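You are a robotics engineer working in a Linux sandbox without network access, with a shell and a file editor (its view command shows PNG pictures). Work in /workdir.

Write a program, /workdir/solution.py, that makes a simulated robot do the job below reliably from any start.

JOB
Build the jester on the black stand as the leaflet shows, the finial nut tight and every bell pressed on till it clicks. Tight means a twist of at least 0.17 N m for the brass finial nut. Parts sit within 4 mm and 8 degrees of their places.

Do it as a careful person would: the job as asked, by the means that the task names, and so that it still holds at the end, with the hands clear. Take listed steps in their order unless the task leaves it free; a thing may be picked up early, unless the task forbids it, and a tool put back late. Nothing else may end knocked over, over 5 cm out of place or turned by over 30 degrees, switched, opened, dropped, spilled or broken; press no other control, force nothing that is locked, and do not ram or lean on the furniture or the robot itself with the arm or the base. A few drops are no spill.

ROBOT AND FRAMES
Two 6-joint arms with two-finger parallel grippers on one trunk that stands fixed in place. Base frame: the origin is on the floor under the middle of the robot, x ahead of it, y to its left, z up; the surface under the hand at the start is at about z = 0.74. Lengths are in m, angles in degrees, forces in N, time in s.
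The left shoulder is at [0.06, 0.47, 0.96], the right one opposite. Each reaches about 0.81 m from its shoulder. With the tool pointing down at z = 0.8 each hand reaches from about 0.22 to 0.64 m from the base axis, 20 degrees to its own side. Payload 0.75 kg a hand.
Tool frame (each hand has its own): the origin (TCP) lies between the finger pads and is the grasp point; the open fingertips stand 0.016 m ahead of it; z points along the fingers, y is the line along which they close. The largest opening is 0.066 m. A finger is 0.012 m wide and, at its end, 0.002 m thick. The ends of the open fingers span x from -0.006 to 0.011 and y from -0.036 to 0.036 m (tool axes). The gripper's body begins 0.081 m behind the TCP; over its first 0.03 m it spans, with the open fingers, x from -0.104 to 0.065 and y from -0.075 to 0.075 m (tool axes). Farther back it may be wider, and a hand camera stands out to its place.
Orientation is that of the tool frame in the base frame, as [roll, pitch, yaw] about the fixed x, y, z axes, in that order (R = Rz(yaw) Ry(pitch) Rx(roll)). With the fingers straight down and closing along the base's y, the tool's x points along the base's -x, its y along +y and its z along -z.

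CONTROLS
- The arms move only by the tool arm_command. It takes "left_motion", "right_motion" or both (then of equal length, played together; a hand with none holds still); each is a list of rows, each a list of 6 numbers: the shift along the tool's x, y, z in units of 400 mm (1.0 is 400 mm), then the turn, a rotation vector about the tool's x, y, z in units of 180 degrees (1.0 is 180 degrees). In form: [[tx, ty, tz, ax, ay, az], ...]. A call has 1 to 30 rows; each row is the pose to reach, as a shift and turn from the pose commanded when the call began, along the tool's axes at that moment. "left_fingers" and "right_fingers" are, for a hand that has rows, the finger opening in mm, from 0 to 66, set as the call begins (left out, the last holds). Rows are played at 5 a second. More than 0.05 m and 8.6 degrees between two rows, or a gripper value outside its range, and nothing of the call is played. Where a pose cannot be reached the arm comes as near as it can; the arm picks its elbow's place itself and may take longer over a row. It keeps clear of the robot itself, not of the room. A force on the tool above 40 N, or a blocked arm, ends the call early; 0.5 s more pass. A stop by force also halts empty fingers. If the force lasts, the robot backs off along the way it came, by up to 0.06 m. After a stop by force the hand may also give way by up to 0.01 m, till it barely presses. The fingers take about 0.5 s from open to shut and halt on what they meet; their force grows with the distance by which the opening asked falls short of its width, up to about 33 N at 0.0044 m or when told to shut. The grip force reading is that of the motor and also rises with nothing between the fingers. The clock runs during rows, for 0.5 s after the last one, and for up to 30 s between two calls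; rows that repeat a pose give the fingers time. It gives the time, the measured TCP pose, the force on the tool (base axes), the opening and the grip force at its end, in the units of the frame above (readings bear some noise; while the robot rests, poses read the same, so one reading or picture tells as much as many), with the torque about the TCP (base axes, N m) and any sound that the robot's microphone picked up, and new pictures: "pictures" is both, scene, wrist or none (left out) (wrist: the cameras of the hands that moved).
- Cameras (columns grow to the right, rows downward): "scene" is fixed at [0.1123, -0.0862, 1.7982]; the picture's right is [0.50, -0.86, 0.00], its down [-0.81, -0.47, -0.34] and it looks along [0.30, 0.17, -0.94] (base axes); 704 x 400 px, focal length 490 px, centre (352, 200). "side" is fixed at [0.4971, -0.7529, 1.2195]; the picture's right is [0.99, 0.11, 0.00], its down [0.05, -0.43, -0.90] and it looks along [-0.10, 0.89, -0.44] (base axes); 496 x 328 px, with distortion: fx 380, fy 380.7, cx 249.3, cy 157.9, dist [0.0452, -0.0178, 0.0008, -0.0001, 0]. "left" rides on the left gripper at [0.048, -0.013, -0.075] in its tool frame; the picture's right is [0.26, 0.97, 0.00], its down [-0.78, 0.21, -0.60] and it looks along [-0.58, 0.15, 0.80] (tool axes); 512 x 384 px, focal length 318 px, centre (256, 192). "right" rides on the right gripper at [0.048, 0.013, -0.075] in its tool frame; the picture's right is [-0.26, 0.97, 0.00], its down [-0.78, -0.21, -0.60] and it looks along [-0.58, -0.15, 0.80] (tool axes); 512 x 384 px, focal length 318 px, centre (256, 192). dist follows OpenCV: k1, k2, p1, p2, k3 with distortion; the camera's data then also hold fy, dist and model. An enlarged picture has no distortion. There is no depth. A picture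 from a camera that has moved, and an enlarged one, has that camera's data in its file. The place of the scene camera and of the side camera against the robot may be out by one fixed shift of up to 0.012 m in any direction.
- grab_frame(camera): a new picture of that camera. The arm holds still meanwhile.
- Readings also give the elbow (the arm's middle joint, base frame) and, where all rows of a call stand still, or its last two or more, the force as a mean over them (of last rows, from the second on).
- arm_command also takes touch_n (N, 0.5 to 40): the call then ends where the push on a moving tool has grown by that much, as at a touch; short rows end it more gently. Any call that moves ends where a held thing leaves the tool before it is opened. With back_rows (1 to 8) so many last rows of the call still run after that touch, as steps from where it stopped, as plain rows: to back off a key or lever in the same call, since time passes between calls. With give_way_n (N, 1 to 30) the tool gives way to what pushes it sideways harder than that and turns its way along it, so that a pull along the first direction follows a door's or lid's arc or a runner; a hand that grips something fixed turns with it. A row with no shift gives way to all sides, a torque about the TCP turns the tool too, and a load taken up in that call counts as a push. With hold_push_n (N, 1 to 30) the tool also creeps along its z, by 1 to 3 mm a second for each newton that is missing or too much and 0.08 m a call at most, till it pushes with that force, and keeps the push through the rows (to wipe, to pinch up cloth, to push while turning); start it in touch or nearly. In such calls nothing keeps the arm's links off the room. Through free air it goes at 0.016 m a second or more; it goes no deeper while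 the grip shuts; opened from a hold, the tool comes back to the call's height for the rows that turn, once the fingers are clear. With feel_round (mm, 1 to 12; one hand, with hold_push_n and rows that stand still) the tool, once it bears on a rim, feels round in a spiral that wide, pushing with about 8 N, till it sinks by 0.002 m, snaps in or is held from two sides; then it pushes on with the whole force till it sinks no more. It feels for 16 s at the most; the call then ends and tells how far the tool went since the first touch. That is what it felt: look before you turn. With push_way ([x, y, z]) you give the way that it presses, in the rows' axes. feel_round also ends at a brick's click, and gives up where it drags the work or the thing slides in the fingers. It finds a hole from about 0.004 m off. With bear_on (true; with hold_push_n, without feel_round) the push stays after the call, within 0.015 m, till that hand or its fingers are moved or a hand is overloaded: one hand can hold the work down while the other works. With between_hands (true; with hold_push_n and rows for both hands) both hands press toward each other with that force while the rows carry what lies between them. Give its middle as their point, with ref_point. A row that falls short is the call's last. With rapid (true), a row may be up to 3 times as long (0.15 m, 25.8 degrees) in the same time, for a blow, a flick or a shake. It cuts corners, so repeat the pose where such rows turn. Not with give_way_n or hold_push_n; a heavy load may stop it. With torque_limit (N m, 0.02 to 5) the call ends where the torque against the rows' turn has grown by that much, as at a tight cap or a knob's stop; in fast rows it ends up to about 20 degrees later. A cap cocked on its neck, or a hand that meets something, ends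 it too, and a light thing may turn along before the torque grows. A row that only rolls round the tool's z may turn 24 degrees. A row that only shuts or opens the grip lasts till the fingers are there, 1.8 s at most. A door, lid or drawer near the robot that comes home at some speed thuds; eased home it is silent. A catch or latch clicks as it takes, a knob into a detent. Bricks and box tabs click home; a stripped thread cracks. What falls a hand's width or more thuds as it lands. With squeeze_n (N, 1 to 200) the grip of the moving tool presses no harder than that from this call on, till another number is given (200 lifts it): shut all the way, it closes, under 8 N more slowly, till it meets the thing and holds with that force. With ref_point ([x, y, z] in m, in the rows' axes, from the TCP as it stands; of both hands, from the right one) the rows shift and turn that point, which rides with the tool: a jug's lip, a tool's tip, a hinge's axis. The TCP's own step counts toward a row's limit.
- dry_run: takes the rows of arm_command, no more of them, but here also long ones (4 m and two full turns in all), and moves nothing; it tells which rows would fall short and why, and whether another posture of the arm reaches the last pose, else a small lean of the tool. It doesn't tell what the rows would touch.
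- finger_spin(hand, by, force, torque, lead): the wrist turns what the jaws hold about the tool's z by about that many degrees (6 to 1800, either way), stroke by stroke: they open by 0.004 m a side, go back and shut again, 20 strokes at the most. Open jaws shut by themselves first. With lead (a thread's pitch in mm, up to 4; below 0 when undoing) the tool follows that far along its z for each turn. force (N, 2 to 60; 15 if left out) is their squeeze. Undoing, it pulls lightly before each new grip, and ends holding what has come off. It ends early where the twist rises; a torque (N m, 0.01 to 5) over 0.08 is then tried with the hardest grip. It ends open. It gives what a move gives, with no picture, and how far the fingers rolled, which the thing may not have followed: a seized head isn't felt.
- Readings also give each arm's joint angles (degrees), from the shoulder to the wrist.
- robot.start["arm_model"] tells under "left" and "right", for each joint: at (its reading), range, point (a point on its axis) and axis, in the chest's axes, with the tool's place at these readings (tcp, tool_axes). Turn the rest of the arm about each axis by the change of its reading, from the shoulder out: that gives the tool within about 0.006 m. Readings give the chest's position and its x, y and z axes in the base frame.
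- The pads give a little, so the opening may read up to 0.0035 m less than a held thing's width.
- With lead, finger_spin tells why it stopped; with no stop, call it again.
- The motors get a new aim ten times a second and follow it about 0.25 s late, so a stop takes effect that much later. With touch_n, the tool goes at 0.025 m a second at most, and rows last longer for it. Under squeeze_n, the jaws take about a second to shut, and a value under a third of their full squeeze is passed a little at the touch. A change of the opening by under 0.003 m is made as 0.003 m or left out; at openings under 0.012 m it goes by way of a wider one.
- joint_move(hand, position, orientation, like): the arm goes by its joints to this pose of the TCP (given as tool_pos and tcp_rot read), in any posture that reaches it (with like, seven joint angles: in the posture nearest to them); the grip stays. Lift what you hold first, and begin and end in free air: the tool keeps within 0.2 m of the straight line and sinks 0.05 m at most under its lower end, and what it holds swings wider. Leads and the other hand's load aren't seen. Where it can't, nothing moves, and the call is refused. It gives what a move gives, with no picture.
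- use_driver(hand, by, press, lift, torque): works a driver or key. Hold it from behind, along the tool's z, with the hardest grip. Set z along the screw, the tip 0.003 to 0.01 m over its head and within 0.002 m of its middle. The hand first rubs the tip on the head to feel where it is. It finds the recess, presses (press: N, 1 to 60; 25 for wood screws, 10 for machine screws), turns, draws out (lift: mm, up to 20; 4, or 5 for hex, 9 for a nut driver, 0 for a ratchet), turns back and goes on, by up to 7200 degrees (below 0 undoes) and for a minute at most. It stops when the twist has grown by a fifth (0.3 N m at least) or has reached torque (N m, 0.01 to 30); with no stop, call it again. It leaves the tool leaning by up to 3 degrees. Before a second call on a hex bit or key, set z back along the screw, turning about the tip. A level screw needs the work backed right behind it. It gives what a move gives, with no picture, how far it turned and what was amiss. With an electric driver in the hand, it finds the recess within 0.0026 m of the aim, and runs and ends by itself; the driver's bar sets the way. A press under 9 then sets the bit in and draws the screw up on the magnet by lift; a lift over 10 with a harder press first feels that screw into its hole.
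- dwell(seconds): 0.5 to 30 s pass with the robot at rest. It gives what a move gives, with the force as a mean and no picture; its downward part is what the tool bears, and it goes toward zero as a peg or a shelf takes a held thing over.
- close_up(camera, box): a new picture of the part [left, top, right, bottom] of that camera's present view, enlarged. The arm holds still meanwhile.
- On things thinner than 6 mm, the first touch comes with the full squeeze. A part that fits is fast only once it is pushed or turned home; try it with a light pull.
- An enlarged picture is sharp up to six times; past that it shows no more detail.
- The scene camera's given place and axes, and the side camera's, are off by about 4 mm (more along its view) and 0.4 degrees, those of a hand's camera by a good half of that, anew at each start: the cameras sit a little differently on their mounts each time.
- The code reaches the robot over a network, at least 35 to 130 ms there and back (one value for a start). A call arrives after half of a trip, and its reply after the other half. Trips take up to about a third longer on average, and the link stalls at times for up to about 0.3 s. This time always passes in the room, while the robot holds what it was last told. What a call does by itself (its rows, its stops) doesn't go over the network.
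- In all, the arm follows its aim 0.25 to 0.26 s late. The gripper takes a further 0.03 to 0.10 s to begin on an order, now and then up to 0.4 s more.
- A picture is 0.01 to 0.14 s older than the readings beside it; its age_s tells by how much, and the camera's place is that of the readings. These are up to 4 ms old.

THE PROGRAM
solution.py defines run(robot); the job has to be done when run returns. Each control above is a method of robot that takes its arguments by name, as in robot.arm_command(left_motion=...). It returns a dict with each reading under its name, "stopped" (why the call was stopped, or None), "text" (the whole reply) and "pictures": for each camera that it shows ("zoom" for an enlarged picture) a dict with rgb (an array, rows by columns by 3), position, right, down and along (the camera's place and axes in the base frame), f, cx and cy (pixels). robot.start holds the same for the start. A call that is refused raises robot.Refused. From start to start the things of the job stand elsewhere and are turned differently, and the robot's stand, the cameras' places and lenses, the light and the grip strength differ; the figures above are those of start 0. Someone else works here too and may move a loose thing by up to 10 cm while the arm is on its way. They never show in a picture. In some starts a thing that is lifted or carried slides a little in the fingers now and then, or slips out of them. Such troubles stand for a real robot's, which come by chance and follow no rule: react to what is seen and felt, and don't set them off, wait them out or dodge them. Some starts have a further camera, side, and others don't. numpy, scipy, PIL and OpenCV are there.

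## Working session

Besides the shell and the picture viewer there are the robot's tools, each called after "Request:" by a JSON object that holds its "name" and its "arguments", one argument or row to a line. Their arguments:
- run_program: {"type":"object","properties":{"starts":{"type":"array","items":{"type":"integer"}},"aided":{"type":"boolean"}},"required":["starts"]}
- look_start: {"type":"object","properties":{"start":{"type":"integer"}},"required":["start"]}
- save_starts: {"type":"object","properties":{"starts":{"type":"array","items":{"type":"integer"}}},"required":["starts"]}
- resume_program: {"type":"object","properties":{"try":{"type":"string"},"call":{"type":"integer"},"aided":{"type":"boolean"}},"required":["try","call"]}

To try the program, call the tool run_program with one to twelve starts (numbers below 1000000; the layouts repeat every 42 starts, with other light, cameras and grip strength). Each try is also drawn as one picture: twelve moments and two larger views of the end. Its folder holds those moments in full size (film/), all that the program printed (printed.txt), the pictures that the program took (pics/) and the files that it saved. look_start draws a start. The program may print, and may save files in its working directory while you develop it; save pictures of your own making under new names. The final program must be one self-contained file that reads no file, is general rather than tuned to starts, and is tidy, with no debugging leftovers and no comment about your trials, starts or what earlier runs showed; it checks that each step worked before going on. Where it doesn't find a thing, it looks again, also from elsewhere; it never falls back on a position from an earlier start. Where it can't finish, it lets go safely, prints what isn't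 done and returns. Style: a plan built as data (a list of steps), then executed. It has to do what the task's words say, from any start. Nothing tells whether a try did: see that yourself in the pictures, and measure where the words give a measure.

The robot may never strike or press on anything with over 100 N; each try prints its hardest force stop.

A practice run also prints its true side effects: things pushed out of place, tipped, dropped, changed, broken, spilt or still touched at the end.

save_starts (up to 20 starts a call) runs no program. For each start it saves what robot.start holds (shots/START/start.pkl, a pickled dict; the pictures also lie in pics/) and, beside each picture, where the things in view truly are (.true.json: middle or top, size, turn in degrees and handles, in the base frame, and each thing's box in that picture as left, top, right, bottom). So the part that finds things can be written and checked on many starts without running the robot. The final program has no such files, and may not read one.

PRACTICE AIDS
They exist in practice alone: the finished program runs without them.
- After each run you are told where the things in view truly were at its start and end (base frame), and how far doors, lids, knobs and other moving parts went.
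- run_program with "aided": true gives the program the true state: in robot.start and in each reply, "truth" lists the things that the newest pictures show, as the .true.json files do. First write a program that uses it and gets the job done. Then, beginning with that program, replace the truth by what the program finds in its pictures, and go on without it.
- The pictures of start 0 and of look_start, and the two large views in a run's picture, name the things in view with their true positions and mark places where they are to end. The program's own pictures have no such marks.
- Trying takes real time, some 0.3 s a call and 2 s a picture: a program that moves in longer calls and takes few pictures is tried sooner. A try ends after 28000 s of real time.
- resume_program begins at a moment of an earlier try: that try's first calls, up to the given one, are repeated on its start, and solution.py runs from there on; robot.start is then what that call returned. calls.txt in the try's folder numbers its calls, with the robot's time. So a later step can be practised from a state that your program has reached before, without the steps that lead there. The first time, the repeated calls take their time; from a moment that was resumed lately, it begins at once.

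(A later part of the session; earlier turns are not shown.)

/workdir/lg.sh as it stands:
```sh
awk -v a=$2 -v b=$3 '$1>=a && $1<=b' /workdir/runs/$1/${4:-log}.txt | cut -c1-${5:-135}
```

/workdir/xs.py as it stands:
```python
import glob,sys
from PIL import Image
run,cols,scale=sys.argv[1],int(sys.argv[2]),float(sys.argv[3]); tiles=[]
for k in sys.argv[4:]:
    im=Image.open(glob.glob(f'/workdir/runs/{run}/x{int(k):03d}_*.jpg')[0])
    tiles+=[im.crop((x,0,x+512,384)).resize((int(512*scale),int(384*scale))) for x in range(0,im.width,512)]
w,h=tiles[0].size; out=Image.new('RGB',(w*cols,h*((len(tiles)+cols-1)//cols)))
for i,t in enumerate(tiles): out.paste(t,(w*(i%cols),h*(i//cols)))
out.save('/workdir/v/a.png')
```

```bash
cd /workdir && cat src/j_survey.py src/k_hands.py exp/dev0.py
```

```text
# ---------------------------------------------------------------- looking over the bench

OUTLOOKS = {'left': [(0, 0.2, 0), (-0.04, 0.33, 80), (0.04, 0.3, 155), (-0.05, 0.08, -80), (0.03, 0.25, -155),
                     (0.02, -0.05, 40)],
            'right': [(-0.04, -0.1, 0), (0.12, -0.2, 80), (0.05, -0.3, 155), (-0.05, -0.33, -80),
                      (-0.03, -0.17, -155), (0.12, -0.38, -40)]}


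def locate_mat(bench):
    for arm in bench.arms:
        arm.take_aim()
        bench.park(arm)
    shots = [reply['pictures']['scene'] for reply in (bench.robot.start, bench.robot.grab_frame(camera='scene'))]
    between_arms = lattice(np.arange(0.36, 0.58, 0.01), np.arange(-0.2, 0.3, 0.01), [MAT_Z])
    gain = Picture(shots[1], stated_pose(shots[1])).balance(between_arms)
    bench.mat, share = find_mat([Picture(shot, stated_pose(shot), gain) for shot in shots])
    if share < 0.3:
        raise Setback('the mat is not in sight')


def calibrate(bench, arm):
    """Calibrates an arm on the mat's grid and its camera on its fingers; returns the pictures taken."""
    chain, pictures, postures = arm.chain, [], []
    for x, y, roll in OUTLOOKS[arm.side]:
        bench.overlook(arm, carry(bench.mat, [x, y, 0]), roll * DEG)
        if not pictures:
            places = lattice(np.arange(-0.14, 0.14, 0.005), np.arange(-0.38, 0.38, 0.005), [0])
            arm.gain = arm.gain * bench.shoot(arm).balance(carry(bench.mat, places))
        pictures.append(bench.sight_grid(arm))
        postures.append(arm.q)
    if len(arm.sightings) < 4:
        raise Setback('the %s camera does not make out the grid' % arm.side)
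    from_tool = [Picture(picture.data, chain.mount, arm.gain, slack=0.) for picture in pictures]
    fingers = fit(OPEN, np.eye(4), free(2 * MM, 0.25, about=origin(chain.mount)), from_tool)
    chain.fix_camera(inverse(fingers.pose) @ chain.mount)
    chain.calibrate(arm.sightings)
    for picture, q in zip(pictures, postures):
        picture.pose, picture.hands[:2] = chain.predict(q)[0], arm.bodies(q)[:2]
    bench.park(arm)
    return pictures


def survey(bench):
    locate_mat(bench)
    take_stock(bench, [picture for arm in bench.arms for picture in calibrate(bench, arm)])


def take_stock(bench, pictures):
    """Looks in the pictures for all the things that are not known."""
    search = Search(bench, pictures, bench.things)
    for number, kind in enumerate(STOCK):
        if len(bench.those(kind)) == STOCK[:number].count(kind):
            search.find(kind)


def look_for(bench, kind):
    """Looks round the place where a kind of thing was last missed, then ever wider, till a loose one is known."""
    rounds = [thing.middle + np.c_[ring_of(0.06, 4), [0] * 4] for thing in bench.lost(kind)[-1:] if bench.setbacks < 2]
    rounds += [carry(bench.mat, lattice(xs, ys, [0])) for xs, ys in
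               (([-0.07, 0.12], np.linspace(-0.4, 0.4, 6)), ([-0.1, 0.05, 0.2], np.linspace(-0.52, 0.48, 7)))]
    for points in rounds:
        pictures = []
        for number, point in enumerate(sorted(points, key=lambda point: point[1])):
            arm = bench.nearest_arm(point)
            bench.make_way_for(arm)
            bench.overlook(arm, np.r_[point[:2], MAT_Z], wrapped(2.2 * number, 5.2))
            pictures.append(bench.sight_grid(arm))
        take_stock(bench, pictures)
        if any(not thing.host for thing in bench.those(kind)):
            return
    raise Setback('no %s is in sight' % kind.name)


def follow_rack(bench, rack, pictures):
    seen = bench.refit(rack, free([4 * MM, 4 * MM, 0], [0, 0, 2.5]), pictures)
    if seen.share > 0.4 * RACK.clarity and seen.length > 0.06:
        rack.pose = seen.pose


def inspect(bench, thing):
    """Finds out from close by just how a loose thing lies; forgets it if it is not there."""
    kind, arm, supposed = thing.kind, bench.nearest_arm(thing.middle), thing.pose
    for _ in range(3):
        whole, pictures = bench.views(arm, thing)
        for rack in bench.those(RACK):
            if (abs(carry(inverse(rack.pose), thing.middle)) < [0.11, 0.17, 0.1]).all():
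                follow_rack(bench, rack, whole)
        before, others = thing.middle, bench.bodies(thing)
        seen = best_fit(kind, [thing.pose], 4 * MM, 8, pictures, others)
        for _ in range(2):
            poses = look_alikes(kind, seen.pose, seen.share < 0.5 * kind.clarity)
            seen = best_fit(kind, poses, 2.5 * MM, 12, pictures, others)
            if kind not in HORNS and seen.share > 0.75 * kind.clarity:
                break
        if seen.share < 0.25 * kind.clarity or kind in BELLS and bench.is_taken(carry(seen.pose, kind.shape.middle), thing):
            break
        thing.pose = seen.pose
        if seen.share > 0.62 * kind.clarity and norm(thing.middle - before) < 6 * MM:
            return
    thing.pose = supposed
    bench.forget(thing)
    raise Setback('the %s is not where it was' % kind.name)


# ---------------------------------------------------------------- taking, passing and setting down

PINCH = FINGERTIP - 4 * MM * Z
EXACT = 0.05 * MM


def reach_for(bench, arm, thing, grasp):
    """Takes a last look at a thing and brings the fingers to it; returns its pose."""
    kind = thing.kind
    bench.make_way_for(arm)
    arm.fingers(grasp.opening)
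    bench.travel(arm, arm.chain.joints(backed(thing.pose @ grasp.frame, STAND_OFF)))
    bench.sight_grid(arm)
    picture = bench.shoot(arm, thing.middle, kind.shape.radius + 8 * MM)
    metres, degrees = (1.5 * MM, 2.5) if bench.other(arm).held else ([1.5 * MM, 1.5 * MM, 0.3 * MM], [0.7, 0.7, 1.5])
    seen = bench.refit(thing, free(metres, degrees, about=thing.middle - origin(thing.pose)), [picture])
    if seen.share < 0.45 * kind.clarity:
        raise Setback('the %s has moved' % kind.name)
    tool = seen.pose @ grasp.frame
    arm.glide(backed(tool, 0.03))
    arm.settle(backed(tool, 0.02), tool[:3, 2], within=0.6 * MM)
    arm.glide(tool, 3 * MM)
    if norm(carry(arm.pose, FINGERTIP) - carry(tool, FINGERTIP)) > 4 * MM:
        raise Setback('the fingers do not get round the %s' % kind.name)
    return seen.pose


def close_on(bench, arm, thing, grasp, squeeze=200):
    pose = reach_for(bench, arm, thing, grasp)
    arm.fingers(0, 7, squeeze_n=squeeze)
    if arm.width < 0.8 * grasp.width - 3 * MM:
        raise Setback('the fingers missed the %s' % thing.kind.name)
    grip = inverse(arm.pose) @ pose
    arm.held, arm.grip = thing, shift(-carry(grip @ grasp.frame, PINCH)[1] * Y) @ grip


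def slit_poses(arm, picture):
    """For places along the fingers, the pose of the held bell that lays the slits in its top on dark lines."""
    bell, pose = arm.held.kind, arm.pose @ arm.grip
    centre, radius = carry(pose, bell.shape.middle), bell.grasps.width[0] / 2
    sight = origin(picture.pose) - centre
    pixels = MM * picture.focal / norm(sight)
    light = np.log(cv2.GaussianBlur(picture.rgb.mean(2), (0, 0), 0.15 * pixels) + 8)
    disc = cv2.getStructuringElement(cv2.MORPH_ELLIPSE, (2 * int(0.9 * pixels) + 1,) * 2)
    lines = cv2.GaussianBlur(ramp(cv2.morphologyEx(light, cv2.MORPH_BLACKHAT, disc), 0.15, 0.6), (0, 0), 0.25 * pixels)
    pitch, roll, yaw = lattice(range(-150, 151, 5), range(-24, 25, 6), range(-42, 43, 6)).T * DEG
    turns = turn(arm.pose[:3, 1], pitch) @ turn(arm.pose[:3, 0], roll) @ frame(rotvec_of(pose)) @ turn(Z, yaw)
    spokes = swing(turns, swing(tool_axes(*lattice(range(0, 360, 90), range(4, 56, 7)).T * DEG), -Z))
    facing = ramp(spokes @ unit(sight), 0.2, 0.5)
    for middle in centre + np.outer(np.r_[0:-13:-1.5, 1.5, 3] * MM, arm.pose[:3, 2]):
        marks = dot(sample(lines, picture.project(middle + radius * spokes)) - 0.2, facing) + np.cos(pitch) - roll ** 2
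        yield shift(middle) @ turns[marks.argmax()] @ shift(-bell.shape.middle)


def slipped_poses(arm):
    """The held thing's supposed pose, and those after the turns that it may make between the fingers."""
    wide = arm.held.kind.lean > 90
    slips = lattice([0, -20, 20], [0, -20, 20, -40, 40], [0, -22, 22]) if wide else np.outer([0, -12, 12], Y)
    return arm.pose @ frame(slips * DEG, PINCH) @ shift(-PINCH) @ arm.grip


def fit_grip(bench, arm, pictures):
    """Finds out from pictures how the held thing sits in the fingers."""
    thing, kind = arm.held, arm.held.kind
    if arm.is_empty:
        raise Setback('the %s has left the fingers' % kind.name)
    poses = list(slit_poses(arm, pictures[0])) if kind in BELLS else slipped_poses(arm)
    freedom = free([MM, 0.4 * MM, MM], [2, 3, 2], arm.pose, swing(arm.pose, PINCH - origin(arm.grip)))
    seen = bench.refit(thing, freedom, pictures, poses[:1], SLIT_BELLS.get(kind))
    if kind in BELLS or seen.share < 0.9 * kind.clarity:
        other = bench.refit(thing, freedom * (1 if kind in BELLS else 3), pictures, poses, SLIT_BELLS.get(kind))
        seen = seen.or_else(other, 1.25)
    if seen.share < 0.45 * kind.clarity:
        raise Setback('the %s is not made out in the fingers' % kind.name)
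    thing.pose, arm.grip = seen.pose, inverse(arm.pose) @ seen.pose


def check_grip(bench, arm):
    """Looks at the held thing; returns the picture."""
    picture = bench.shoot(arm, arm.held.middle, min(arm.held.kind.shape.radius + 12 * MM, 0.055))
    picture.slack = EXACT
    fit_grip(bench, arm, [picture])
    return picture


def draw_out(bench, arm, rack):
    """Draws a horn upright out of the loose rack; where that comes along, it goes back and tries at a slight lean."""
    horn, start = arm.held, arm.pose

    def look():
        check_grip(bench, arm)
        seen = bench.refit(rack, free(2.5 * MM, 1.5, about=tenon - origin(rack.pose)), [bench.shoot(arm)])
        return carry(seen.pose @ inverse(rack.pose), tenon)[2] if seen.share > 0.4 * RACK.clarity else np.nan

    def go(height):
        arm.glide(frame(lean, tenon + height * Z) @ upright @ inverse(arm.grip), 2 * MM)

    tenon = carry(horn.pose, -TENON / 2 * MM * Z)
    rest, leans = look(), itertools.cycle(np.r_[[0 * Z], np.c_[ring_of(2.5 * DEG, 4), [0] * 4]])
    tenon, upright = carry(horn.pose, -TENON / 2 * MM * Z), turn(Z, azimuth(horn.pose[:3, 0])) @ shift(TENON / 2 * MM * Z)
    lean, drawn = next(leans), 0.
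    for _ in range(10):
        go(drawn + 8 * MM)
        if look() > rest + 3 * MM:
            lean = next(leans)
            go(max(drawn - 2 * MM, 0))
        drawn = horn.pose[2, 3] - tenon[2] - TENON / 2 * MM
        if drawn > (TENON + 2) * MM:
            return follow_rack(bench, rack, [bench.shoot(arm)])
    arm.glide(start, 2 * MM)
    let_go(arm)
    raise Setback('the %s sticks in the rack' % horn.kind.name)


def lift_off(bench, arm):
    """Takes the held thing straight up till it is free."""
    thing, end = arm.held, shift(lift_for(bench, arm.held) * Z) @ arm.pose
    for rack in bench.those(RACK) * (thing.kind in HORNS):
        if (abs(carry(inverse(rack.pose) @ thing.pose, -TENON * MM * Z)) < [0.015, 0.1, 0.02]).all():
            draw_out(bench, arm, rack)
    arm.glide(end)


def pick_up(bench, arm, thing, grasp, squeeze=200):
    thing.lay = thing.pose
    close_on(bench, arm, thing, grasp, squeeze)
    lift_off(bench, arm)
    arm.fingers(0, 2, squeeze_n=200)
    check_grip(bench, arm)


def lift_for(bench, thing):
    """How far a thing has to go straight up to be free."""
    post = carry(bench.those(STAND)[0].pose, POST_TOP * MM * Z) - origin(thing.pose)
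    return max(LIFT, post[2] + 0.015) if norm(post[:2]) < 10 * MM else LIFT


def let_go(arm):
    arm.held = None
    arm.fingers(arm.width + 10 * MM)
    arm.glide(backed(arm.pose, STAND_OFF), 4 * MM)


def set_down(bench, arm, puts=None):
    """Sets the held thing down where it will be easy to take again, for these puts if any are given."""
    thing = arm.held
    for poses in resting_poses(bench, arm, [arm, puts.arm] if puts and thing.kind not in HORNS else bench.arms):
        holds = Holds(bench, arm, thing, present_grasp(arm), poses, LIFT)
        if holds.best(0)[0] < np.inf:
            holds.strains += puts.handiness(bench, thing, poses)[:, None] if puts else 0
            pose = holds.best(0)[1]
            tool = pose @ inverse(arm.grip)
            with contextlib.suppress(NoWay):
                bench.make_way_for(arm)
                bench.travel(arm, arm.chain.joints(shift(LIFT * Z) @ tool))
                arm.settle(shift(8 * MM * Z) @ tool, -Z, within=1.5 * MM)
                arm.glide(shift(-1.5 * MM * Z) @ tool, 2 * MM)
                return let_go(arm)
    raise Setback('there is no way to set the %s down' % thing.kind.name)


def hand_over(bench, giver, puts):
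    thing, taker = giver.held, puts.arm
    cost, pose, grasp = Meeting(bench, thing, present_grasp(giver), puts).best(0)
    if cost == np.inf:
        raise Setback('the %s cannot be passed on as it is held' % thing.kind.name)
    bench.travel(giver, giver.chain.joints(pose @ inverse(giver.grip)))
    check_grip(bench, giver)
    close_on(bench, taker, thing, grasp)
    let_go(giver)
    check_grip(bench, taker)
    bench.park(giver)


def easiest_pick(bench, thing):
    """The cost, the grasp and the arm for just getting hold of a thing, be it awkwardly."""
    return cheapest((*best_grasp(Holds(bench, arm, thing, grasps, thing.pose, lift_for(bench, thing))), arm)
                    for arm in bench.arms for grasps in (thing.kind.grasps, thing.kind.makeshifts))


def relay(bench, thing, puts=None):
    """Moves a thing to a handier place on the mat."""
    cost, grasp, arm = easiest_pick(bench, thing)
    if cost == np.inf:
        raise Setback('neither hand can get hold of the %s' % thing.kind.name)
    pick_up(bench, arm, thing, grasp, 12)
    set_down(bench, arm, puts)


def fetch(bench, thing, place, host):
    """Gets a thing into a hand that can seat it, by way of the other hand or the mat if need be; returns that arm."""
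    kind = thing.kind
    for detour in DETOUR * np.array([1, 3, 20, 20]):
        inspect(bench, thing)
        picks = {arm: Holds(bench, arm, thing, kind.grasps, thing.pose, lift_for(bench, thing)) for arm in bench.arms}
        puts = {arm: place.holds(bench, arm, thing, kind.grasps, host) for arm in bench.arms}
        put_cost, _, fitter = cheapest((*best_grasp(puts[arm]), arm) for arm in bench.arms)
        if put_cost == np.inf:
            raise Setback('neither hand can bring the %s to its place' % kind.name)
        ways = [(*best_grasp(picks[arm], puts[arm]), arm, arm) for arm in bench.arms]
        if kind in HORNS and cheapest(ways)[0] > DETOUR:
            ways += [(*best_grasp(picks[giver], Meeting(bench, thing, kind.grasps, puts[taker]), patience=50), giver, taker)
                     for giver, taker in itertools.permutations(bench.arms) if picks[giver].costs.min() < np.inf]
        cost, grasp, picker, arm = cheapest(ways)
        if cost < DETOUR or cost < easiest_pick(bench, thing)[0] + put_cost + detour:
            sight_host(bench, arm, host, place.mouth)
            pick_up(bench, picker, thing, grasp)
            if picker is not arm:
                hand_over(bench, picker, puts[arm])
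            return arm
        relay(bench, thing, puts[fitter])
    raise Setback('the %s does not come to lie handily' % kind.name)
import re,pickle,builtins,time,os,traceback
from PIL import Image
np.set_printoptions(linewidth=200,suppress=True,precision=2)
_lf=open('log.txt','w')
def print(*a): builtins.print(*a,file=_lf,flush=True)
def fmt(T): return np.r_[origin(T)/MM,Rotation.from_matrix(T[:3,:3]).as_euler('xyz',degrees=True)]
U6=np.array([MM]*3+[DEG]*3)
class Spy:
    def __init__(s,r): s.r=r; s.n=0; s.truth=[]; s.start=r.start; s.Refused=r.Refused
    def __getattr__(s,k):
        def f(**a):
            s.n+=1; o=getattr(s.r,k)(**a); s.truth=o.get('truth') or s.truth
            for l in o['text'].split('\n'):
                if re.search('heard|sound|click|thud|crack|stopped|left the|slip|short|reach',l,re.I): print('   >>',s.n,l[:260])
            return o
        return f
_k=[0]
def show(name,pics,bodies,others=()):
    ims=[]
    for pic in pics:
        im=np.clip(pic.rgb,0,255).astype(np.uint8).copy()
        for i,(sh,po) in enumerate(bodies):
            e=Edges(pic,sh,po,list(others)+[b for j,b in enumerate(bodies) if j!=i],1.2*MM)
            b,m=e.pulls(np.zeros(len(e.uv)),0.25*MM)
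            for (u,v),w in zip(e.uv,b): cv2.circle(im,(int(u*16),int(v*16)),14,(0,255,0) if w>.3 else (255,0,255),-1,cv2.LINE_AA,4)
        cv2.putText(im,f'{_k[0]} {name}',(4,18),0,.6,(255,255,0),2); ims.append(cv2.resize(im,(512,384)))
    Image.fromarray(np.hstack(ims)).save(f'x{_k[0]:03d}_{name.split()[0]}.jpg',quality=90); _k[0]+=1
class _P(pickle.Pickler):
    def persistent_id(s,o):
        if isinstance(o,Spy): return 'robot'
        if isinstance(o,(Kind,Shape,type)):
            for k,v in globals().items():
                if v is o: return k
def save(obj,robot,name):
    with open(f'ck_{robot.n:04d}{"s"*(name=="setback")}.pkl','wb') as f: _P(f).dump((obj,robot.start,robot.n))
    print('CHECKPOINT',robot.n,name)
def restore(robot):
    import glob
    t=robot.start['t']
    for f in sorted(glob.glob('/workdir/runs/*/ck_*.pkl'),key=os.path.getmtime,reverse=True):
        if RESUME in f:
            class U(pickle.Unpickler):
                def persistent_load(s,k): return robot if k=='robot' else globals()[k]
            obj,robot.start,robot.n=U(open(f,'rb')).load(); return obj
```

```bash
cd /workdir && cat f.sh && sh f.sh 043_start92 2560 2800 | cut -c1-170 | head -120
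```

```text
echo "== $1"; sh lg.sh $1 $2 $3 | grep -v "CHECK\|align${4:+\\|$4}" | cut -c1-110
== 043_start92
2560     press 6 [-1.6 1.6 4.4] F [-1.1 -0.2 9.7]
2561     press 11 [-3.4 0.1 -1.6] F [-0.7 0.4 11.5]
2561    sink [0.3 0.3 8.8] -> [-3.4 0.1 -1.6] True F [-0.7 0.4 11.5] lean 9
2562    grip1 0.54 [0.5 0.0 0.4 -1.5 24.5 -2.6] w 15.1 #442
2564    grip2 0.53 [-0.1 0.0 -0.1 0.6 -1.0 1.6] w 15.1 #443
2564    take_bearings red horn 0.03 [0.2 -0.1 0.2 0.0 -0.0 -0.6] #444
2564    take_bearings red horn 0.12 [-2.6 -4.3 1.4 -0.9 -1.6 -1.7] #445
2564 Setback: the red horn has moved
2564   free_hands
2569    grip1 0.66 [0.3 -0.1 -0.1 0.1 7.5 0.2] w 15.1 #446
2569   set_down
2579 FIT gold bell t 4851 real 6149
2591    inspect gold bell 0.47 [327.7 21.6 760.2] moved 0.4 tilt 0 #447
2603    follow_host red horn 0.49 [-6.9 5.1 0.5 0.4 1.2 13.5] #448
2603    sight_host red horn 0.44 [-0.4 -0.0 -0.1 0.0 -0.0 0.3] #449
2603   take right gold bell cost 0.2 w 17/27 lean 15 tilt 0 [0.0 0.3 10.2]
2609    reach_for gold bell 0.48 [-0.1 0.1 0.0 -0.0 0.4 -0.0] #450
2617    shut w 15.5 [-0.0 0.0 -1.2]
2620    grip1 0.47 [-0.1 -0.0 0.5 0.3 0.4 1.3] w 15.5 #451
2628    grip1 0.54 [0.0 -0.0 -0.0 0.2 0.4 0.6] w 15.5 #452
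2633    grip2 0.50 [0.0 -0.0 -0.0 0.1 -0.0 0.1] w 15.5 #453
2633    take_bearings red horn 0.41 [1.1 -1.0 -0.6 0.0 -0.0 -1.6] #454
2633    take_bearings red horn 0.46 [1.7 -0.7 -0.0 -0.1 -0.8 -0.8] #455
2633    bearings [-1.2 -0.1 18.7] slip 0 vantages 1
2640     press 6 [-3.4 2.0 2.2] F [-0.3 1.1 11.2]
2641     press 11 [-6.2 0.2 0.2] F [-2.0 -1.4 14.1]
2641    sink [0.0 0.1 8.5] -> [-6.2 0.2 0.2] True F [-2.0 -1.4 14.1] lean 16
2642    grip1 0.53 [0.1 0.0 0.0 -0.6 0.3 0.4] w 15.5 #456
2644    grip2 0.49 [-0.1 0.2 -0.0 0.2 -0.5 -0.1] w 15.5 #457
2644    take_bearings red horn 0.12 [-1.9 -0.2 -0.6 -0.0 0.0 0.4] #458
2644    take_bearings red horn 0.42 [-0.9 -0.4 -0.0 -0.6 -5.2 0.4] #459
2644    bearings [-0.5 0.1 0.7] slip 0 vantages 1
2645     press 7 [-0.6 -0.2 0.8] F [0.3 1.4 12.5]
2646     rock 7 lean [0.0 0.0] at [0.6 1.8 0.4] F [-7.6 -5.4 5.5] y [0.5 -0.8 -0.0] 
2647    grip1 0.54 [0.0 -0.2 0.1 -0.2 -0.2 0.2] w 15.5 #460
2648     press 8 [-1.3 -3.0 -0.9] F [4.7 7.0 17.3]
2649     rock 8 lean [1.1 3.3] at [2.0 4.5 -0.2] F [-11.7 -6.0 7.6] y [0.6 -0.8 0.0] 
2650     rock 8 lean [-2.3 2.6] at [1.6 4.1 -0.8] F [5.4 3.9 6.4] y [0.6 -0.8 0.1] 
2651     rock 8 lean [-3.4 -0.7] at [1.2 4.8 -0.7] F [6.8 5.6 8.0] y [0.6 -0.8 0.0] 
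2652     rock 8 lean [-1.1 -3.3] at [1.3 6.1 -0.1] F [-9.7 -4.3 6.2] y [0.6 -0.8 -0.1] 
2653     rock 8 lean [2.3 -2.6] at [1.0 5.8 0.3] F [-10.5 -7.2 7.1] y [0.6 -0.8 -0.1] 
2654     rock 8 lean [3.4 0.7] at [2.4 5.5 -0.3] F [-11.1 -7.1 7.1] y [0.6 -0.8 -0.0] 
2655     rock 8 lean [1.1 3.3] at [2.4 5.2 -0.7] F [1.6 2.6 8.0] y [0.6 -0.8 0.0] 
2656     rock 8 lean [0.0 0.0] at [1.7 5.9 -0.7] F [5.8 5.5 6.9] y [0.6 -0.8 -0.0] 
2657    grip1 0.54 [0.1 0.0 -0.0 -0.2 0.0 0.2] w 15.5 #461
2658     press 9.5 [-0.3 -6.6 -0.3] F [1.9 2.9 13.9]
2659     rock 9.5 lean [2.2 6.6] at [3.0 7.8 -0.4] F [-12.5 -6.5 6.7] y [0.6 -0.8 0.1] 
2660     rock 9.5 lean [-4.7 5.2] at [2.9 7.8 -1.0] F [4.2 3.2 8.5] y [0.6 -0.8 0.1] 
2661     rock 9.5 lean [-6.9 -1.4] at [2.6 8.6 -1.0] F [5.8 2.8 8.5] y [0.6 -0.8 0.1] 
2662     rock 9.5 lean [-2.2 -6.6] at [1.9 9.2 -0.0] F [-9.7 -5.7 6.9] y [0.6 -0.8 -0.1] 
2663     rock 9.5 lean [4.7 -5.2] at [2.8 9.1 -0.7] F [-11.6 -8.0 6.6] y [0.6 -0.8 -0.1] 
2664     rock 9.5 lean [6.9 1.4] at [3.2 8.4 -0.9] F [-11.0 -6.7 7.7] y [0.6 -0.8 -0.0] 
2665     rock 9.5 lean [2.2 6.6] at [3.4 7.8 -1.8] F [3.2 2.4 8.8] y [0.6 -0.8 0.1] 
2666     rock 9.5 lean [0.0 0.0] at [2.9 9.2 -1.2] F [4.1 3.4 8.1] y [0.6 -0.8 0.0] 
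2667    grip1 0.55 [-0.1 -0.0 -0.0 0.4 -2.2 0.2] w 15.5 #462
2668     press 11 [-1.3 -10.3 -2.0] F [4.6 6.5 19.4]
2669     rock 11 lean [1.1 3.3] at [7.0 11.6 -1.3] F [-10.7 -6.5 8.8] y [0.6 -0.8 0.1] 
2670     rock 11 lean [-2.3 2.6] at [5.7 10.7 -2.1] F [3.7 1.9 9.3] y [0.6 -0.8 0.1] 
2671     rock 11 lean [-3.4 -0.7] at [4.0 11.4 -2.0] F [3.7 3.3 9.3] y [0.6 -0.8 0.1] 
2672     rock 11 lean [-1.1 -3.3] at [5.6 12.1 -1.1] F [-6.8 -5.1 6.9] y [0.6 -0.8 -0.0] 
2673     rock 11 lean [2.3 -2.6] at [5.5 11.7 -1.5] F [-11.4 -5.6 8.6] y [0.6 -0.8 -0.0] 
2674     rock 11 lean [3.4 0.7] at [7.0 10.9 -1.4] F [-10.5 -6.3 9.1] y [0.6 -0.8 0.0] 
2675     rock 11 lean [1.1 3.3] at [5.3 10.7 -2.6] F [4.2 2.8 10.3] y [0.6 -0.8 0.1] 
2676     rock 11 lean [0.0 0.0] at [4.5 11.4 -2.3] F [3.5 1.9 12.4] y [0.6 -0.8 0.0] 
2677    grip1 0.54 [-0.1 0.0 -0.3 0.5 -3.1 0.1] w 15.5 #463
2678     press 13 [-1.2 -12.1 -1.4] F [1.6 2.0 15.1]
2679     rock 13 lean [1.9 5.7] at [8.3 12.2 -1.3] F [-10.5 -5.8 10.2] y [0.6 -0.8 0.1] 
2680     rock 13 lean [-4.0 4.5] at [7.8 11.9 -2.6] F [5.3 2.4 11.1] y [0.6 -0.8 0.2] 
2681     rock 13 lean [-5.9 -1.2] at [5.5 12.7 -2.5] F [5.1 2.2 10.9] y [0.6 -0.8 0.1] 
2682     rock 13 lean [-1.9 -5.7] at [6.4 13.6 -1.6] F [-10.4 -7.6 10.3] y [0.6 -0.8 -0.0] 
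2686    grip1 0.61 [-0.8 -0.0 -0.1 -0.6 -13.6 -0.8] w 15.5 #464
2688    grip2 0.56 [-0.0 0.0 -0.0 -0.1 -0.1 -0.2] w 15.5 #465
2688    take_bearings red horn 0.14 [2.1 -0.5 -0.2 0.0 -0.0 0.2] #466
2688    take_bearings red horn 0.34 [-7.7 3.5 1.0 0.2 6.1 4.3] #467
2688    bearings [-1.1 -12.6 14.0] slip 19 vantages 1
2697    grip1 0.64 [0.1 0.0 -0.3 0.2 -0.0 -0.0] w 15.5 #468
2703    grip2 0.59 [0.0 -0.0 -0.1 0.3 -0.1 -0.0] w 15.5 #469
2703    take_bearings red horn 0.14 [-0.4 0.1 -1.2 -0.0 0.0 -0.4] #470
2703    take_bearings red horn 0.28 [1.1 3.2 -3.7 2.4 -2.3 5.1] #471
2703    bearings [-0.0 -0.2 17.4] slip 0 vantages 1
2707     press 6 [-0.4 -0.7 2.4] F [8.0 12.1 6.9]
2708     press 11 [-1.9 -2.5 1.2] F [5.4 9.1 9.7]
2708    sink [-0.0 -0.2 8.7] -> [-1.9 -2.5 1.2] True F [5.4 9.1 9.7] lean 4
2709    grip1 0.67 [0.0 0.0 0.0 -0.2 0.1 0.1] w 15.5 #472
2711    grip2 0.59 [-0.0 -0.0 -0.0 0.1 -0.3 -0.1] w 15.5 #473
2711    take_bearings red horn 0.09 [-2.0 -1.3 -1.2 -0.0 -0.0 -0.4] #474
2711    take_bearings red horn 0.14 [-1.8 -0.7 -0.7 1.3 -0.6 0.5] #475
2711 Setback: the red horn has moved
2711   free_hands
2716    grip1 0.66 [0.1 0.0 -0.1 -0.3 0.9 0.3] w 15.5 #476
2716   set_down
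2727 FIT gold bell t 5125 real 6552
2739    inspect gold bell 0.53 [328.0 20.4 759.8] moved 0.4 tilt 0 #477
2750    follow_host red horn 0.09 [-2.5 1.3 -2.4 -0.9 1.8 -1.9] #478
2750   find_stand
2768    find_stand ruff 0.50 [2.7 -3.4 0.0 -0.0 0.0 -4.4] #479
2768    find_stand ruff 0.52 [0.0 -0.0 0.0 -0.0 0.0 0.0] #480
2778    follow_face [0.0 0.0 0.0 -0.0 -0.0 -0.0] #481
2786    follow_host red horn 0.05 [-2.1 0.1 0.1 0.9 0.3 3.2] #482
2786   find_stand
```

```bash
cd /workdir && python3 xs.py 043_start92 2 0.7 478 481 482 486
```

```text
(no output)
```

View /workdir/v/a.png

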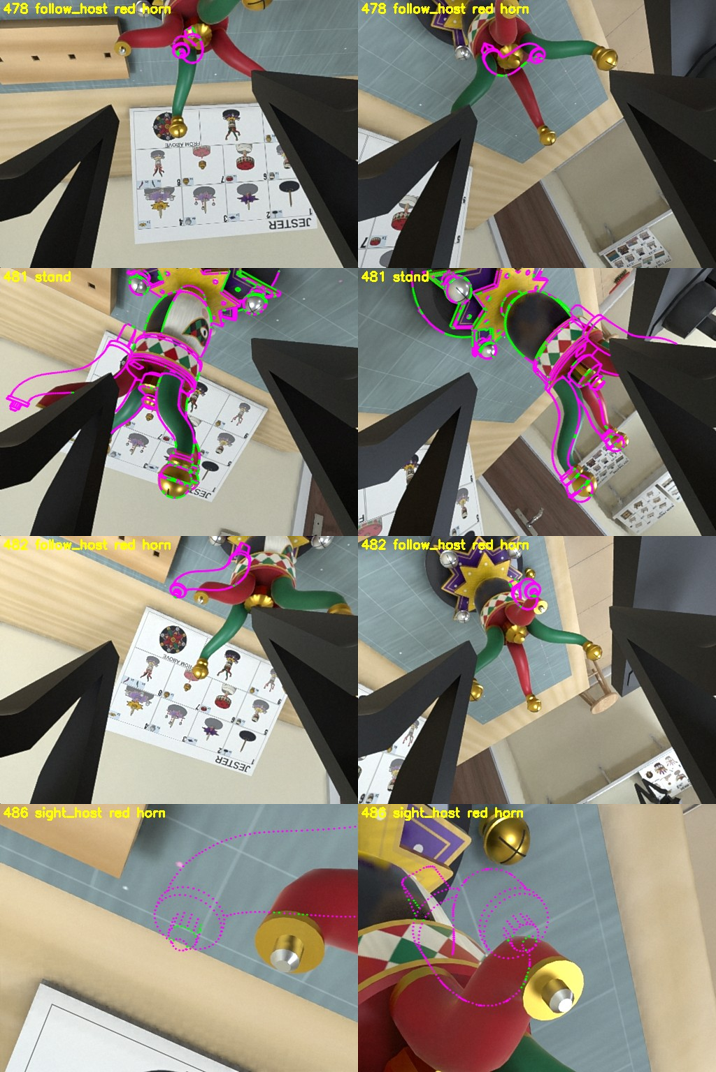

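```bash
cd /workdir && cat src/m_nut.py src/h_search.py; grep -n "class Thing" -A 22 src/*.py; cat ed.py
```

```text
# ---------------------------------------------------------------- the nut

LEAD = 1 * MM / (2 * np.pi)
TIGHT, AMPLY_TIGHT = 0.18, 0.25
TURNING_GRASPS = round_grasps(25, 9.5, 4.5, [0])[0]


class Turner:
    """Turns the nut about the post's axis in strokes, the hand leaning if it cannot stand upright there."""

    def __init__(self, bench, arm):
        self.bench, self.arm = bench, arm
        (self.stand,), (self.crown,), (self.nut,) = map(bench.those, (STAND, CROWN, NUT))
        room, angles, options = Room(bench, arm, bench.bodies(self.nut)), np.arange(0, -720, -7.5) * DEG, []
        for grasp in TURNING_GRASPS:
            lean = abs(grasp.frame[0, 2])
            self.grasp = shift(-grasp.frame[0, 3] * (lean < 0.01) * X) @ grasp.frame
            q = self.joints(angles)
            costs = np.where((leeway(q) > 4 * DEG) & (room.clearance(q, grasp.opening) > MM), strain(q), np.inf)
            for count in (25, 19, 14, 10, 7):
                means = np.lib.stride_tricks.sliding_window_view(costs, count).mean(1)
                options.append((0.5 * means.min() + 4 * lean + 30 / count, self.grasp, angles[means.argmin():][:count]))
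        self.cost, self.grasp, self.angles = cheapest(options)
        self.home = origin(self.stand.pose)

    def tools(self, angles, shifts=0.):
        return shift(origin(self.nut.pose) + shifts) @ turn(Z, angles) @ self.grasp

    def joints(self, angles, shifts=0.):
        return self.arm.chain.joints(self.tools(angles, shifts), rounds=5)

    def look(self):
        """Sees where the crown is now; returns the nut's height over it, and how far the crown has turned."""
        bench, crown, nut = self.bench, self.crown, self.nut
        pictures = [bench.shoot(self.arm, origin(nut.pose), 0.036)]
        seen = max((fit(CROWN.shape, pose, free([1.2 * MM, 1.2 * MM, 0], [0, 0, 3]), pictures, bench.bodies(crown))
                    for pose in crown.pose @ turn(Z, np.arange(10, -50, -5) * DEG)), key=lambda f: f.share)
        if seen.share < 0.45 * CROWN.clarity:
            raise Setback('the crown is not where it was')
        turned = -gap(crown.pose, seen.pose)[5]
        bench.move(self.stand, seen.pose @ inverse(crown.pose) @ self.stand.pose)
        starts = shift(origin(crown.pose) + np.outer(CROWN_HOLE[2] + np.arange(7), MM * Z))
        nut.pose = bench.refit(nut, free([0, 0, 0.6 * MM], 0), pictures, starts).pose
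        return nut.pose[2, 3] - crown.pose[2, 3] - CROWN_HOLE[2] * MM, turned

    def grip(self):
        self.arm.settle(self.tools(self.angles[0]), -Z, within=0.6 * MM)
        self.arm.fingers(0, 5)
        if self.arm.width < 18 * MM:
            raise Setback('the fingers missed the nut')

    def turn(self, angles, push):
        """Turns on, bearing down and drawing a creeping stand back; returns the motors' twist, friction included."""
        arm, angles, back = self.arm, np.atleast_1d(angles), (self.home - origin(self.stand.pose)) * [1, 1, 0]
        turned, pull = self.angles[0] - angles, unit(back) * 3 * MM * ramp(norm(back), 0.01, 0.02)
        shifts = np.outer(turned, -LEAD * Z) + np.outer(ramp(turned, 0, 45 * DEG), pull)
        arm.play(arm.led(self.joints(angles, shifts), arm.load(PINCH, -push * Z)))
        return -arm.wrench @ gap(*arm.chain.tool(self.joints(angles[-1] - np.array([0, DEG])), true=False)) / DEG

    def release(self):
        self.arm.ease()
        self.arm.fingers(TURNING_GRASPS.opening[0], 2)

    def turn_back(self, angle):
        self.arm.play(self.arm.led(self.joints(np.r_[angle, self.angles[self.angles >= angle][::-1]], MM * Z)))
        self.arm.take_aim()

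    def run_down(self):
        """Turns in long strokes till the nut is nearly down; returns how far it still has to go."""
        to_go = np.inf
        while True:
            height, turned = self.look()
            to_go = min(to_go, height)
            angles = self.angles[LEAD * (self.angles[0] - self.angles) < to_go - 0.5 * MM]
            if len(angles) < 7 or turned > 15 * DEG:
                break
            self.grip()
            self.turn(angles, 4)
            self.release()
            self.turn_back(angles[-1])
            to_go -= 0.6 * LEAD * np.ptp(angles)
        if height > 2 * MM:
            raise Setback('the nut does not go down')
        return height

    def feel(self, push, enough):
        """Makes a short stroke step by step, till the twist is enough; returns the twists."""
        twists = []
        for angle in np.linspace(*self.angles[[0, 6]], 16)[1:]:
            twists.append(self.turn(angle, push))
            if len(twists) > 5 and np.median(twists[-3:]) > enough:
                break
        self.release()
        self.turn_back(angle)
        return twists

    def tighten(self, height):
        """Turns with the hardest grip till the twist is ample, or the fingers have slipped twice on the tight nut."""
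        idle, twists = np.median(self.feel(0, np.inf)), [0]
        for _ in range(int((max(height, 0) + 1.5 * MM) / LEAD / np.ptp(self.angles[:7]))):
            self.grip()
            twists.append(median_filter(self.feel(7, idle + AMPLY_TIGHT), 3, mode='constant').max() - idle)
            self.look()
            if twists[-1] > AMPLY_TIGHT or min(twists[-2:]) > TIGHT:
                return print('The nut is tight with %.2f N m' % max(twists))
        raise Setback('the nut does not get tight')


def screw_tight(bench, place, crown):
    turner = min((Turner(bench, arm) for arm in bench.arms), key=lambda turner: turner.cost)
    if turner.cost == np.inf:
        raise Setback('neither hand has room to turn the nut')
    arm = turner.arm
    sight_host(bench, arm, crown, origin(place.seat))
    tool = turner.tools(turner.angles[0])
    bench.travel(arm, arm.chain.joints(backed(tool, STAND_OFF)), TURNING_GRASPS.opening[0])
    arm.glide(backed(tool, 3 * MM))
    turner.tighten(turner.run_down())
    let_go(arm)
    follow_face(bench, arm)


# ---------------------------------------------------------------- finding things

SEARCHED = np.array([[-0.185, -0.66], [0.36, 0.6]])
PERCHES = (0.018, 0.036, 0.055, 0.145)


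def attitudes(kind, lean):
    """Turns that cover the ways in which a kind of thing may lie, if it leans no more than so far."""
    spins = [0] if kind.symmetry == ROUND else range(0, 360 // kind.symmetry, 30 if lean else 10)
    leans = [(heading, tilt) for tilt in range(0, lean + 1, 30) for heading in range(0, 360, 30 if tilt % 180 else 360)]
    heading, tilt, spin = np.array([way + (spin,) for way in leans for spin in spins]).T * DEG
    return turn(Z, heading) @ turn(Y, tilt) @ turn(Z, spin)


def distinct(poses, count, degrees):
    """The first so many poses that differ in their turn."""
    chosen = []
    while len(poses) and len(chosen) < count:
        chosen.append(poses[0])
        poses = poses[norm(gap(poses[0], poses)[:, 3:], axis=1) > degrees * DEG]
    return np.array(chosen)


def play_of(kind, metres, degrees, tilting=True):
    """The sizes of the likely shifts and turns of a resting thing, in its own axes."""
    tilt = min(degrees, kind.lean / 2) * tilting
    return [metres, metres, metres * tilt / degrees], [tilt, tilt, degrees * (kind.symmetry != ROUND)]


def look_alikes(kind, pose, doubtful=False):
    """The poses that may be taken for this one from afar."""
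    middle, turns = kind.shape.middle, attitudes(kind, kind.lean)
    if kind.symmetry == ROUND or kind is HEAD and doubtful:
        return shift(carry(pose, middle)) @ turns[::len(turns) // 120 + 1] @ shift(-middle)
    if kind in HORNS:
        roll, flip = lattice(range(0, 360, 45), [0, 180]).T * DEG
        heart = HORN_PIN * MM / 2
        return pose @ shift(heart) @ turn(unit(heart), roll) @ turn(Y, flip) @ shift(-heart)
    return pose @ turn(Z, np.arange(0, 360 / kind.symmetry, 15) * DEG)


def best_fit(kind, poses, metres, degrees, pictures, others):
    fits = [fit(kind.shape, pose, free(*play_of(kind, metres, degrees), pose, swing(pose, kind.shape.middle)),
                pictures, others) for pose in poses]
    return max(fits, key=lambda f: f.share ** 2 * f.length * (1.15 if f.pose[2, 2] > 0.98 else 1))


class Search:
    """Finds things by their paints in whole pictures, leaving out what is known already."""

    def __init__(self, bench, pictures, known):
        self.bench, self.pictures = bench, pictures
        self.votes = [self.paint_votes(picture) for picture in pictures]
        for thing in known:
            self.explain(thing)

    def paint_votes(self, picture):
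        """For each paint and pixel, whether a thing of that paint is there (100), is not (-100) or is hidden (0)."""
        places = picture.on_level(picture.pixels(1), MAT_Z).reshape(picture.rgb.shape)
        plan = carry(inverse(self.bench.mat), places)[..., :2]
        seen = ~picture.covered(picture.hands) & (plan[..., 0] > SEARCHED[0, 0])
        colours = picture.blurred(1.4)
        logs = np.log(colours + 12)
        surroundings = cv2.medianBlur(np.minimum(colours * 0.7, 255).astype(np.uint8), 45) / 0.7
        foreign = np.ones(seen.shape)
        for ground in (self.bench.on_mat(places, -10 * MM), ~self.bench.on_mat(places, 3 * MM)):
            near = ground & seen & (abs(plan) < MAT_HALF + 0.06).all(-1)
            if near.any():
                change = logs[ground] - np.median(logs[near], 0)
                foreign[ground] *= np.maximum(ramp(np.ptp(change, axis=1), 0.1, 0.2),
                                              ramp(abs(change[:, 1] + 0.1), 0.35, 0.5))
        foreign = np.maximum(foreign, ramp(norm(logs - np.log(surroundings + 12), axis=-1), 0.12, 0.3))
        likeness = likenesses(colours) * foreign
        light, patch = logs[..., 1], np.ones((9, 9))
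        glints = cv2.morphologyEx(light, cv2.MORPH_CLOSE, patch) - cv2.morphologyEx(light, cv2.MORPH_OPEN, patch)
        likeness[SILVER] = (ramp(cv2.dilate(glints, patch), 0.2, 0.4) * ramp(np.ptp(logs, axis=-1), 0.4, 0.25)
                            * ramp(cv2.dilate(colours[..., 1], patch), 110, 150))
        return ((200 * likeness - 100) * seen).astype(np.int8)

    def explain(self, thing):
        """Takes away the votes where a thing is, but for those of a horn or a lost thing that may lie on it."""
        strays = {RED, GREEN, *(phantom.kind.paint for phantom in self.bench.phantoms)} - {thing.kind.paint, SILVER}
        for picture, votes in zip(self.pictures, self.votes):
            covered = picture.covered([thing.body])
            for paint in PAINTS:
                most = 100 if paint in (RED, GREEN) else 50
                votes[paint, covered] = np.clip(votes[paint, covered], -40, most) * (paint in strays)

    def poll(self, paint, points):
        """Each picture's votes for a paint at a stack of points."""
        for picture, votes in zip(self.pictures, self.votes):
            uv = picture.project(points)
            columns, rows = np.moveaxis(np.clip(uv + 0.5, 0, picture.size - 1).astype(int), -1, 0)
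            yield picture, votes[paint, rows, columns] * picture.shows(uv, 0) / 100

    def places(self, kind, height):
        """Places where the pictures agree on a patch of the kind's paint, the clearest first."""
        cell = 4 * MM
        xs, ys = (np.arange(low, high, cell) for low, high in SEARCHED.T)
        found = []
        levels = [0.003, 0.02, 0.045] if kind in HORNS else [height]
        for level in levels + [levels[0] + perch for perch in PERCHES if self.bench.lost(kind)]:
            points = carry(self.bench.mat, np.stack(np.broadcast_arrays(xs[:, None], ys, level), -1))
            votes = np.array([votes for _, votes in self.poll(kind.paint, points)])
            width = np.clip(0.25 * kind.shape.radius, 4 * MM, 20 * MM) / cell
            ayes, cast = (cv2.GaussianBlur(v.sum(0), (0, 0), width) for v in (np.maximum(votes, 0), abs(votes)))
            shares = ayes / (cast + 0.7)
            shares -= 0.8 * cv2.GaussianBlur(shares, (0, 0), 4 * width)
            peaks = (shares > 0.12) & (shares >= cv2.dilate(shares, np.ones((5, 5))))
            found += zip(shares[peaks] * (1 if level in levels else 0.85), points[peaks])
        return [point for _, point in sorted(found, key=lambda place: -place[0])]

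    def match(self, kind, poses, count, tilting):
        """Moves the most promising poses about till the shape's paints cover most votes."""
        shape, random = kind.shape, np.random.default_rng(0)
        paints = shape.paints[shape.skin_faces]
        picked = random.choice(np.nonzero((paints == kind.paint) | (kind.lean > 90))[0], 200)
        points, normals = shape.skin[picked], shape.normals[shape.skin_faces[picked]]
        paints = np.where(np.isin(paints[picked], (kind.paint, DARK)), paints[picked], ANY)

        def marks(poses):
            places, facing, total = carry(poses, points), swing(poses, normals), 0
            for picture, votes in self.poll(paints, places):
                sights = origin(picture.pose) - places
                total = total + (votes * np.maximum(dot(facing, sights), 0) / dot(sights, sights) ** 1.5).sum(-1)
            return total

        poses = distinct(poses[np.argsort(-marks(poses))], 3 * count, 40 if kind.lean > 90 else 5)
        metres, degrees = play_of(kind, 0.08 * shape.radius, 10, tilting)
        for scale in (1, 0.8, 0.6, 0.4, 0.25):
            steps = np.r_[[np.zeros(6)], random.normal(size=(30, 6))] * scale
            moves = frame(steps[:, 3:] * degrees * DEG, steps[:, :3] * metres + shape.middle) @ shift(-shape.middle)
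            trials = poses[:, None] @ moves
            results = marks(trials)
            poses = trials[range(len(poses)), results.argmax(1)]
        return distinct(poses[np.argsort(-results.max(1))], count, 25)

    def candidate(self, kind, place, heart):
        """The best fit of a kind of thing whose paint has its heart near a place."""
        middle = place + (self.bench.floor(place) - MAT_Z) * Z
        upright = shift(middle) @ attitudes(kind, 0) @ shift(-heart)
        tilted = shift(place) @ attitudes(kind, max(kind.lean, 60)) @ shift(-heart)
        if kind is LEAFLET:
            x, y, yaw = lattice(np.arange(0.17, 0.33, 0.02), np.arange(-0.3, 0.31, 0.03), range(-24, 25, 8)).T
            upright = self.bench.mat @ shift(np.c_[x, y, 0 * x + TABLE_Z - MAT_Z]) @ turn(Z, yaw * DEG)
        if kind.symmetry == ROUND:
            poses = look_alikes(kind, upright[0]) if self.bench.lost(kind) else upright
        elif kind in HORNS:
            poses = self.match(kind, tilted, 5, True)
        elif kind is HEAD or kind.lean and self.bench.lost(kind):
            poses = np.r_[self.match(kind, upright, 2, False), self.match(kind, tilted, 2, True)]
        else:
            poses = self.match(kind, upright, 2, False)
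        pictures = [picture for picture, vote in self.poll(kind.paint, place) if vote or kind.shape.radius > 0.03]
        return best_fit(kind, poses, 3.5 * MM, 5, pictures, self.bench.bodies())

    def find(self, kind):
        """Adds the likeliest further thing of a kind to the bench, if there is one."""
        heart = kind.shape.skin[kind.shape.paints[kind.shape.skin_faces] == kind.paint].mean(0)
        tried, fits = [], []
        for place in self.places(kind, heart[2]):
            if len(tried) < 7 and all(norm(place - other) > 15 * MM for other in tried):
                seen = self.candidate(kind, place, heart)
                seen.share *= 0.85 ** len(tried) * ramp(seen.length, 0.012, 0.04)
                seen.share *= not self.bench.is_taken(carry(seen.pose, kind.shape.middle))
                seen.share *= 0.7 ** sum(norm(origin(lost.pose - seen.pose)) < 12 * MM for lost in self.bench.lost(kind))
                tried.append(place)
                fits.append(seen)
                if seen.share > 0.55 * kind.clarity:
                    break
        best = max(fits, key=lambda f: f.share, default=None)
        if best and best.share > 0.25 * kind.clarity:
            self.bench.things.append(Thing(kind, best.pose))
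            self.explain(self.bench.things[-1])
src/b_shapes.py:244:class Thing:
src/b_shapes.py-245-    """host: the thing on which it has been fitted; lay: its pose when it was last picked up."""
src/b_shapes.py-246-    kind: Kind
src/b_shapes.py-247-    pose: np.ndarray
src/b_shapes.py-248-    host: 'Thing' = None
src/b_shapes.py-249-    lay: np.ndarray = None
src/b_shapes.py-250-    tries: int = 0
src/b_shapes.py-251-
src/b_shapes.py-252-    @property
src/b_shapes.py-253-    def body(self):
src/b_shapes.py-254-        return self.kind.shape, self.pose
src/b_shapes.py-255-
src/b_shapes.py-256-    @property
src/b_shapes.py-257-    def middle(self):
src/b_shapes.py-258-        return carry(self.pose, self.kind.shape.middle)
src/b_shapes.py-259-
src/b_shapes.py-260-
src/b_shapes.py-261-def round_grasps(width, height, floor, headings=range(0, 360, 15), lean_cost=2.5):
src/b_shapes.py-262-    """Grasps across a round body at a height, the fingertips staying above the floor (mm); then those from the side."""
src/b_shapes.py-263-    steep = np.array([62, 80, 100, 125, 150])
src/b_shapes.py-264-    heading, pitch = lattice(headings, np.r_[np.arange(-52.5, 53, 7.5), steep, -steep]).T * DEG
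src/b_shapes.py-265-    from_above = abs(pitch) < 1
src/b_shapes.py-266-    beyond = np.minimum((height - floor - 5 * abs(np.sin(pitch))) / np.cos(pitch), height - floor)
def sub(f,a,b):
    import glob
    f=glob.glob(f'/workdir/src/{f}_*.py')[0] if len(f)==1 else f
    s=open(f).read(); assert s.count(a)==1,(f,a,s.count(a)); open(f,'w').write(s.replace(a,b))
def cut(f,a,b,new):
    import glob
    f=glob.glob(f'/workdir/src/{f}_*.py')[0] if len(f)==1 else f
    s=open(f).read(); i=s.index(a); j=s.index(b,i) if b else len(s); open(f,'w').write(s[:i]+new+s[j:])
```

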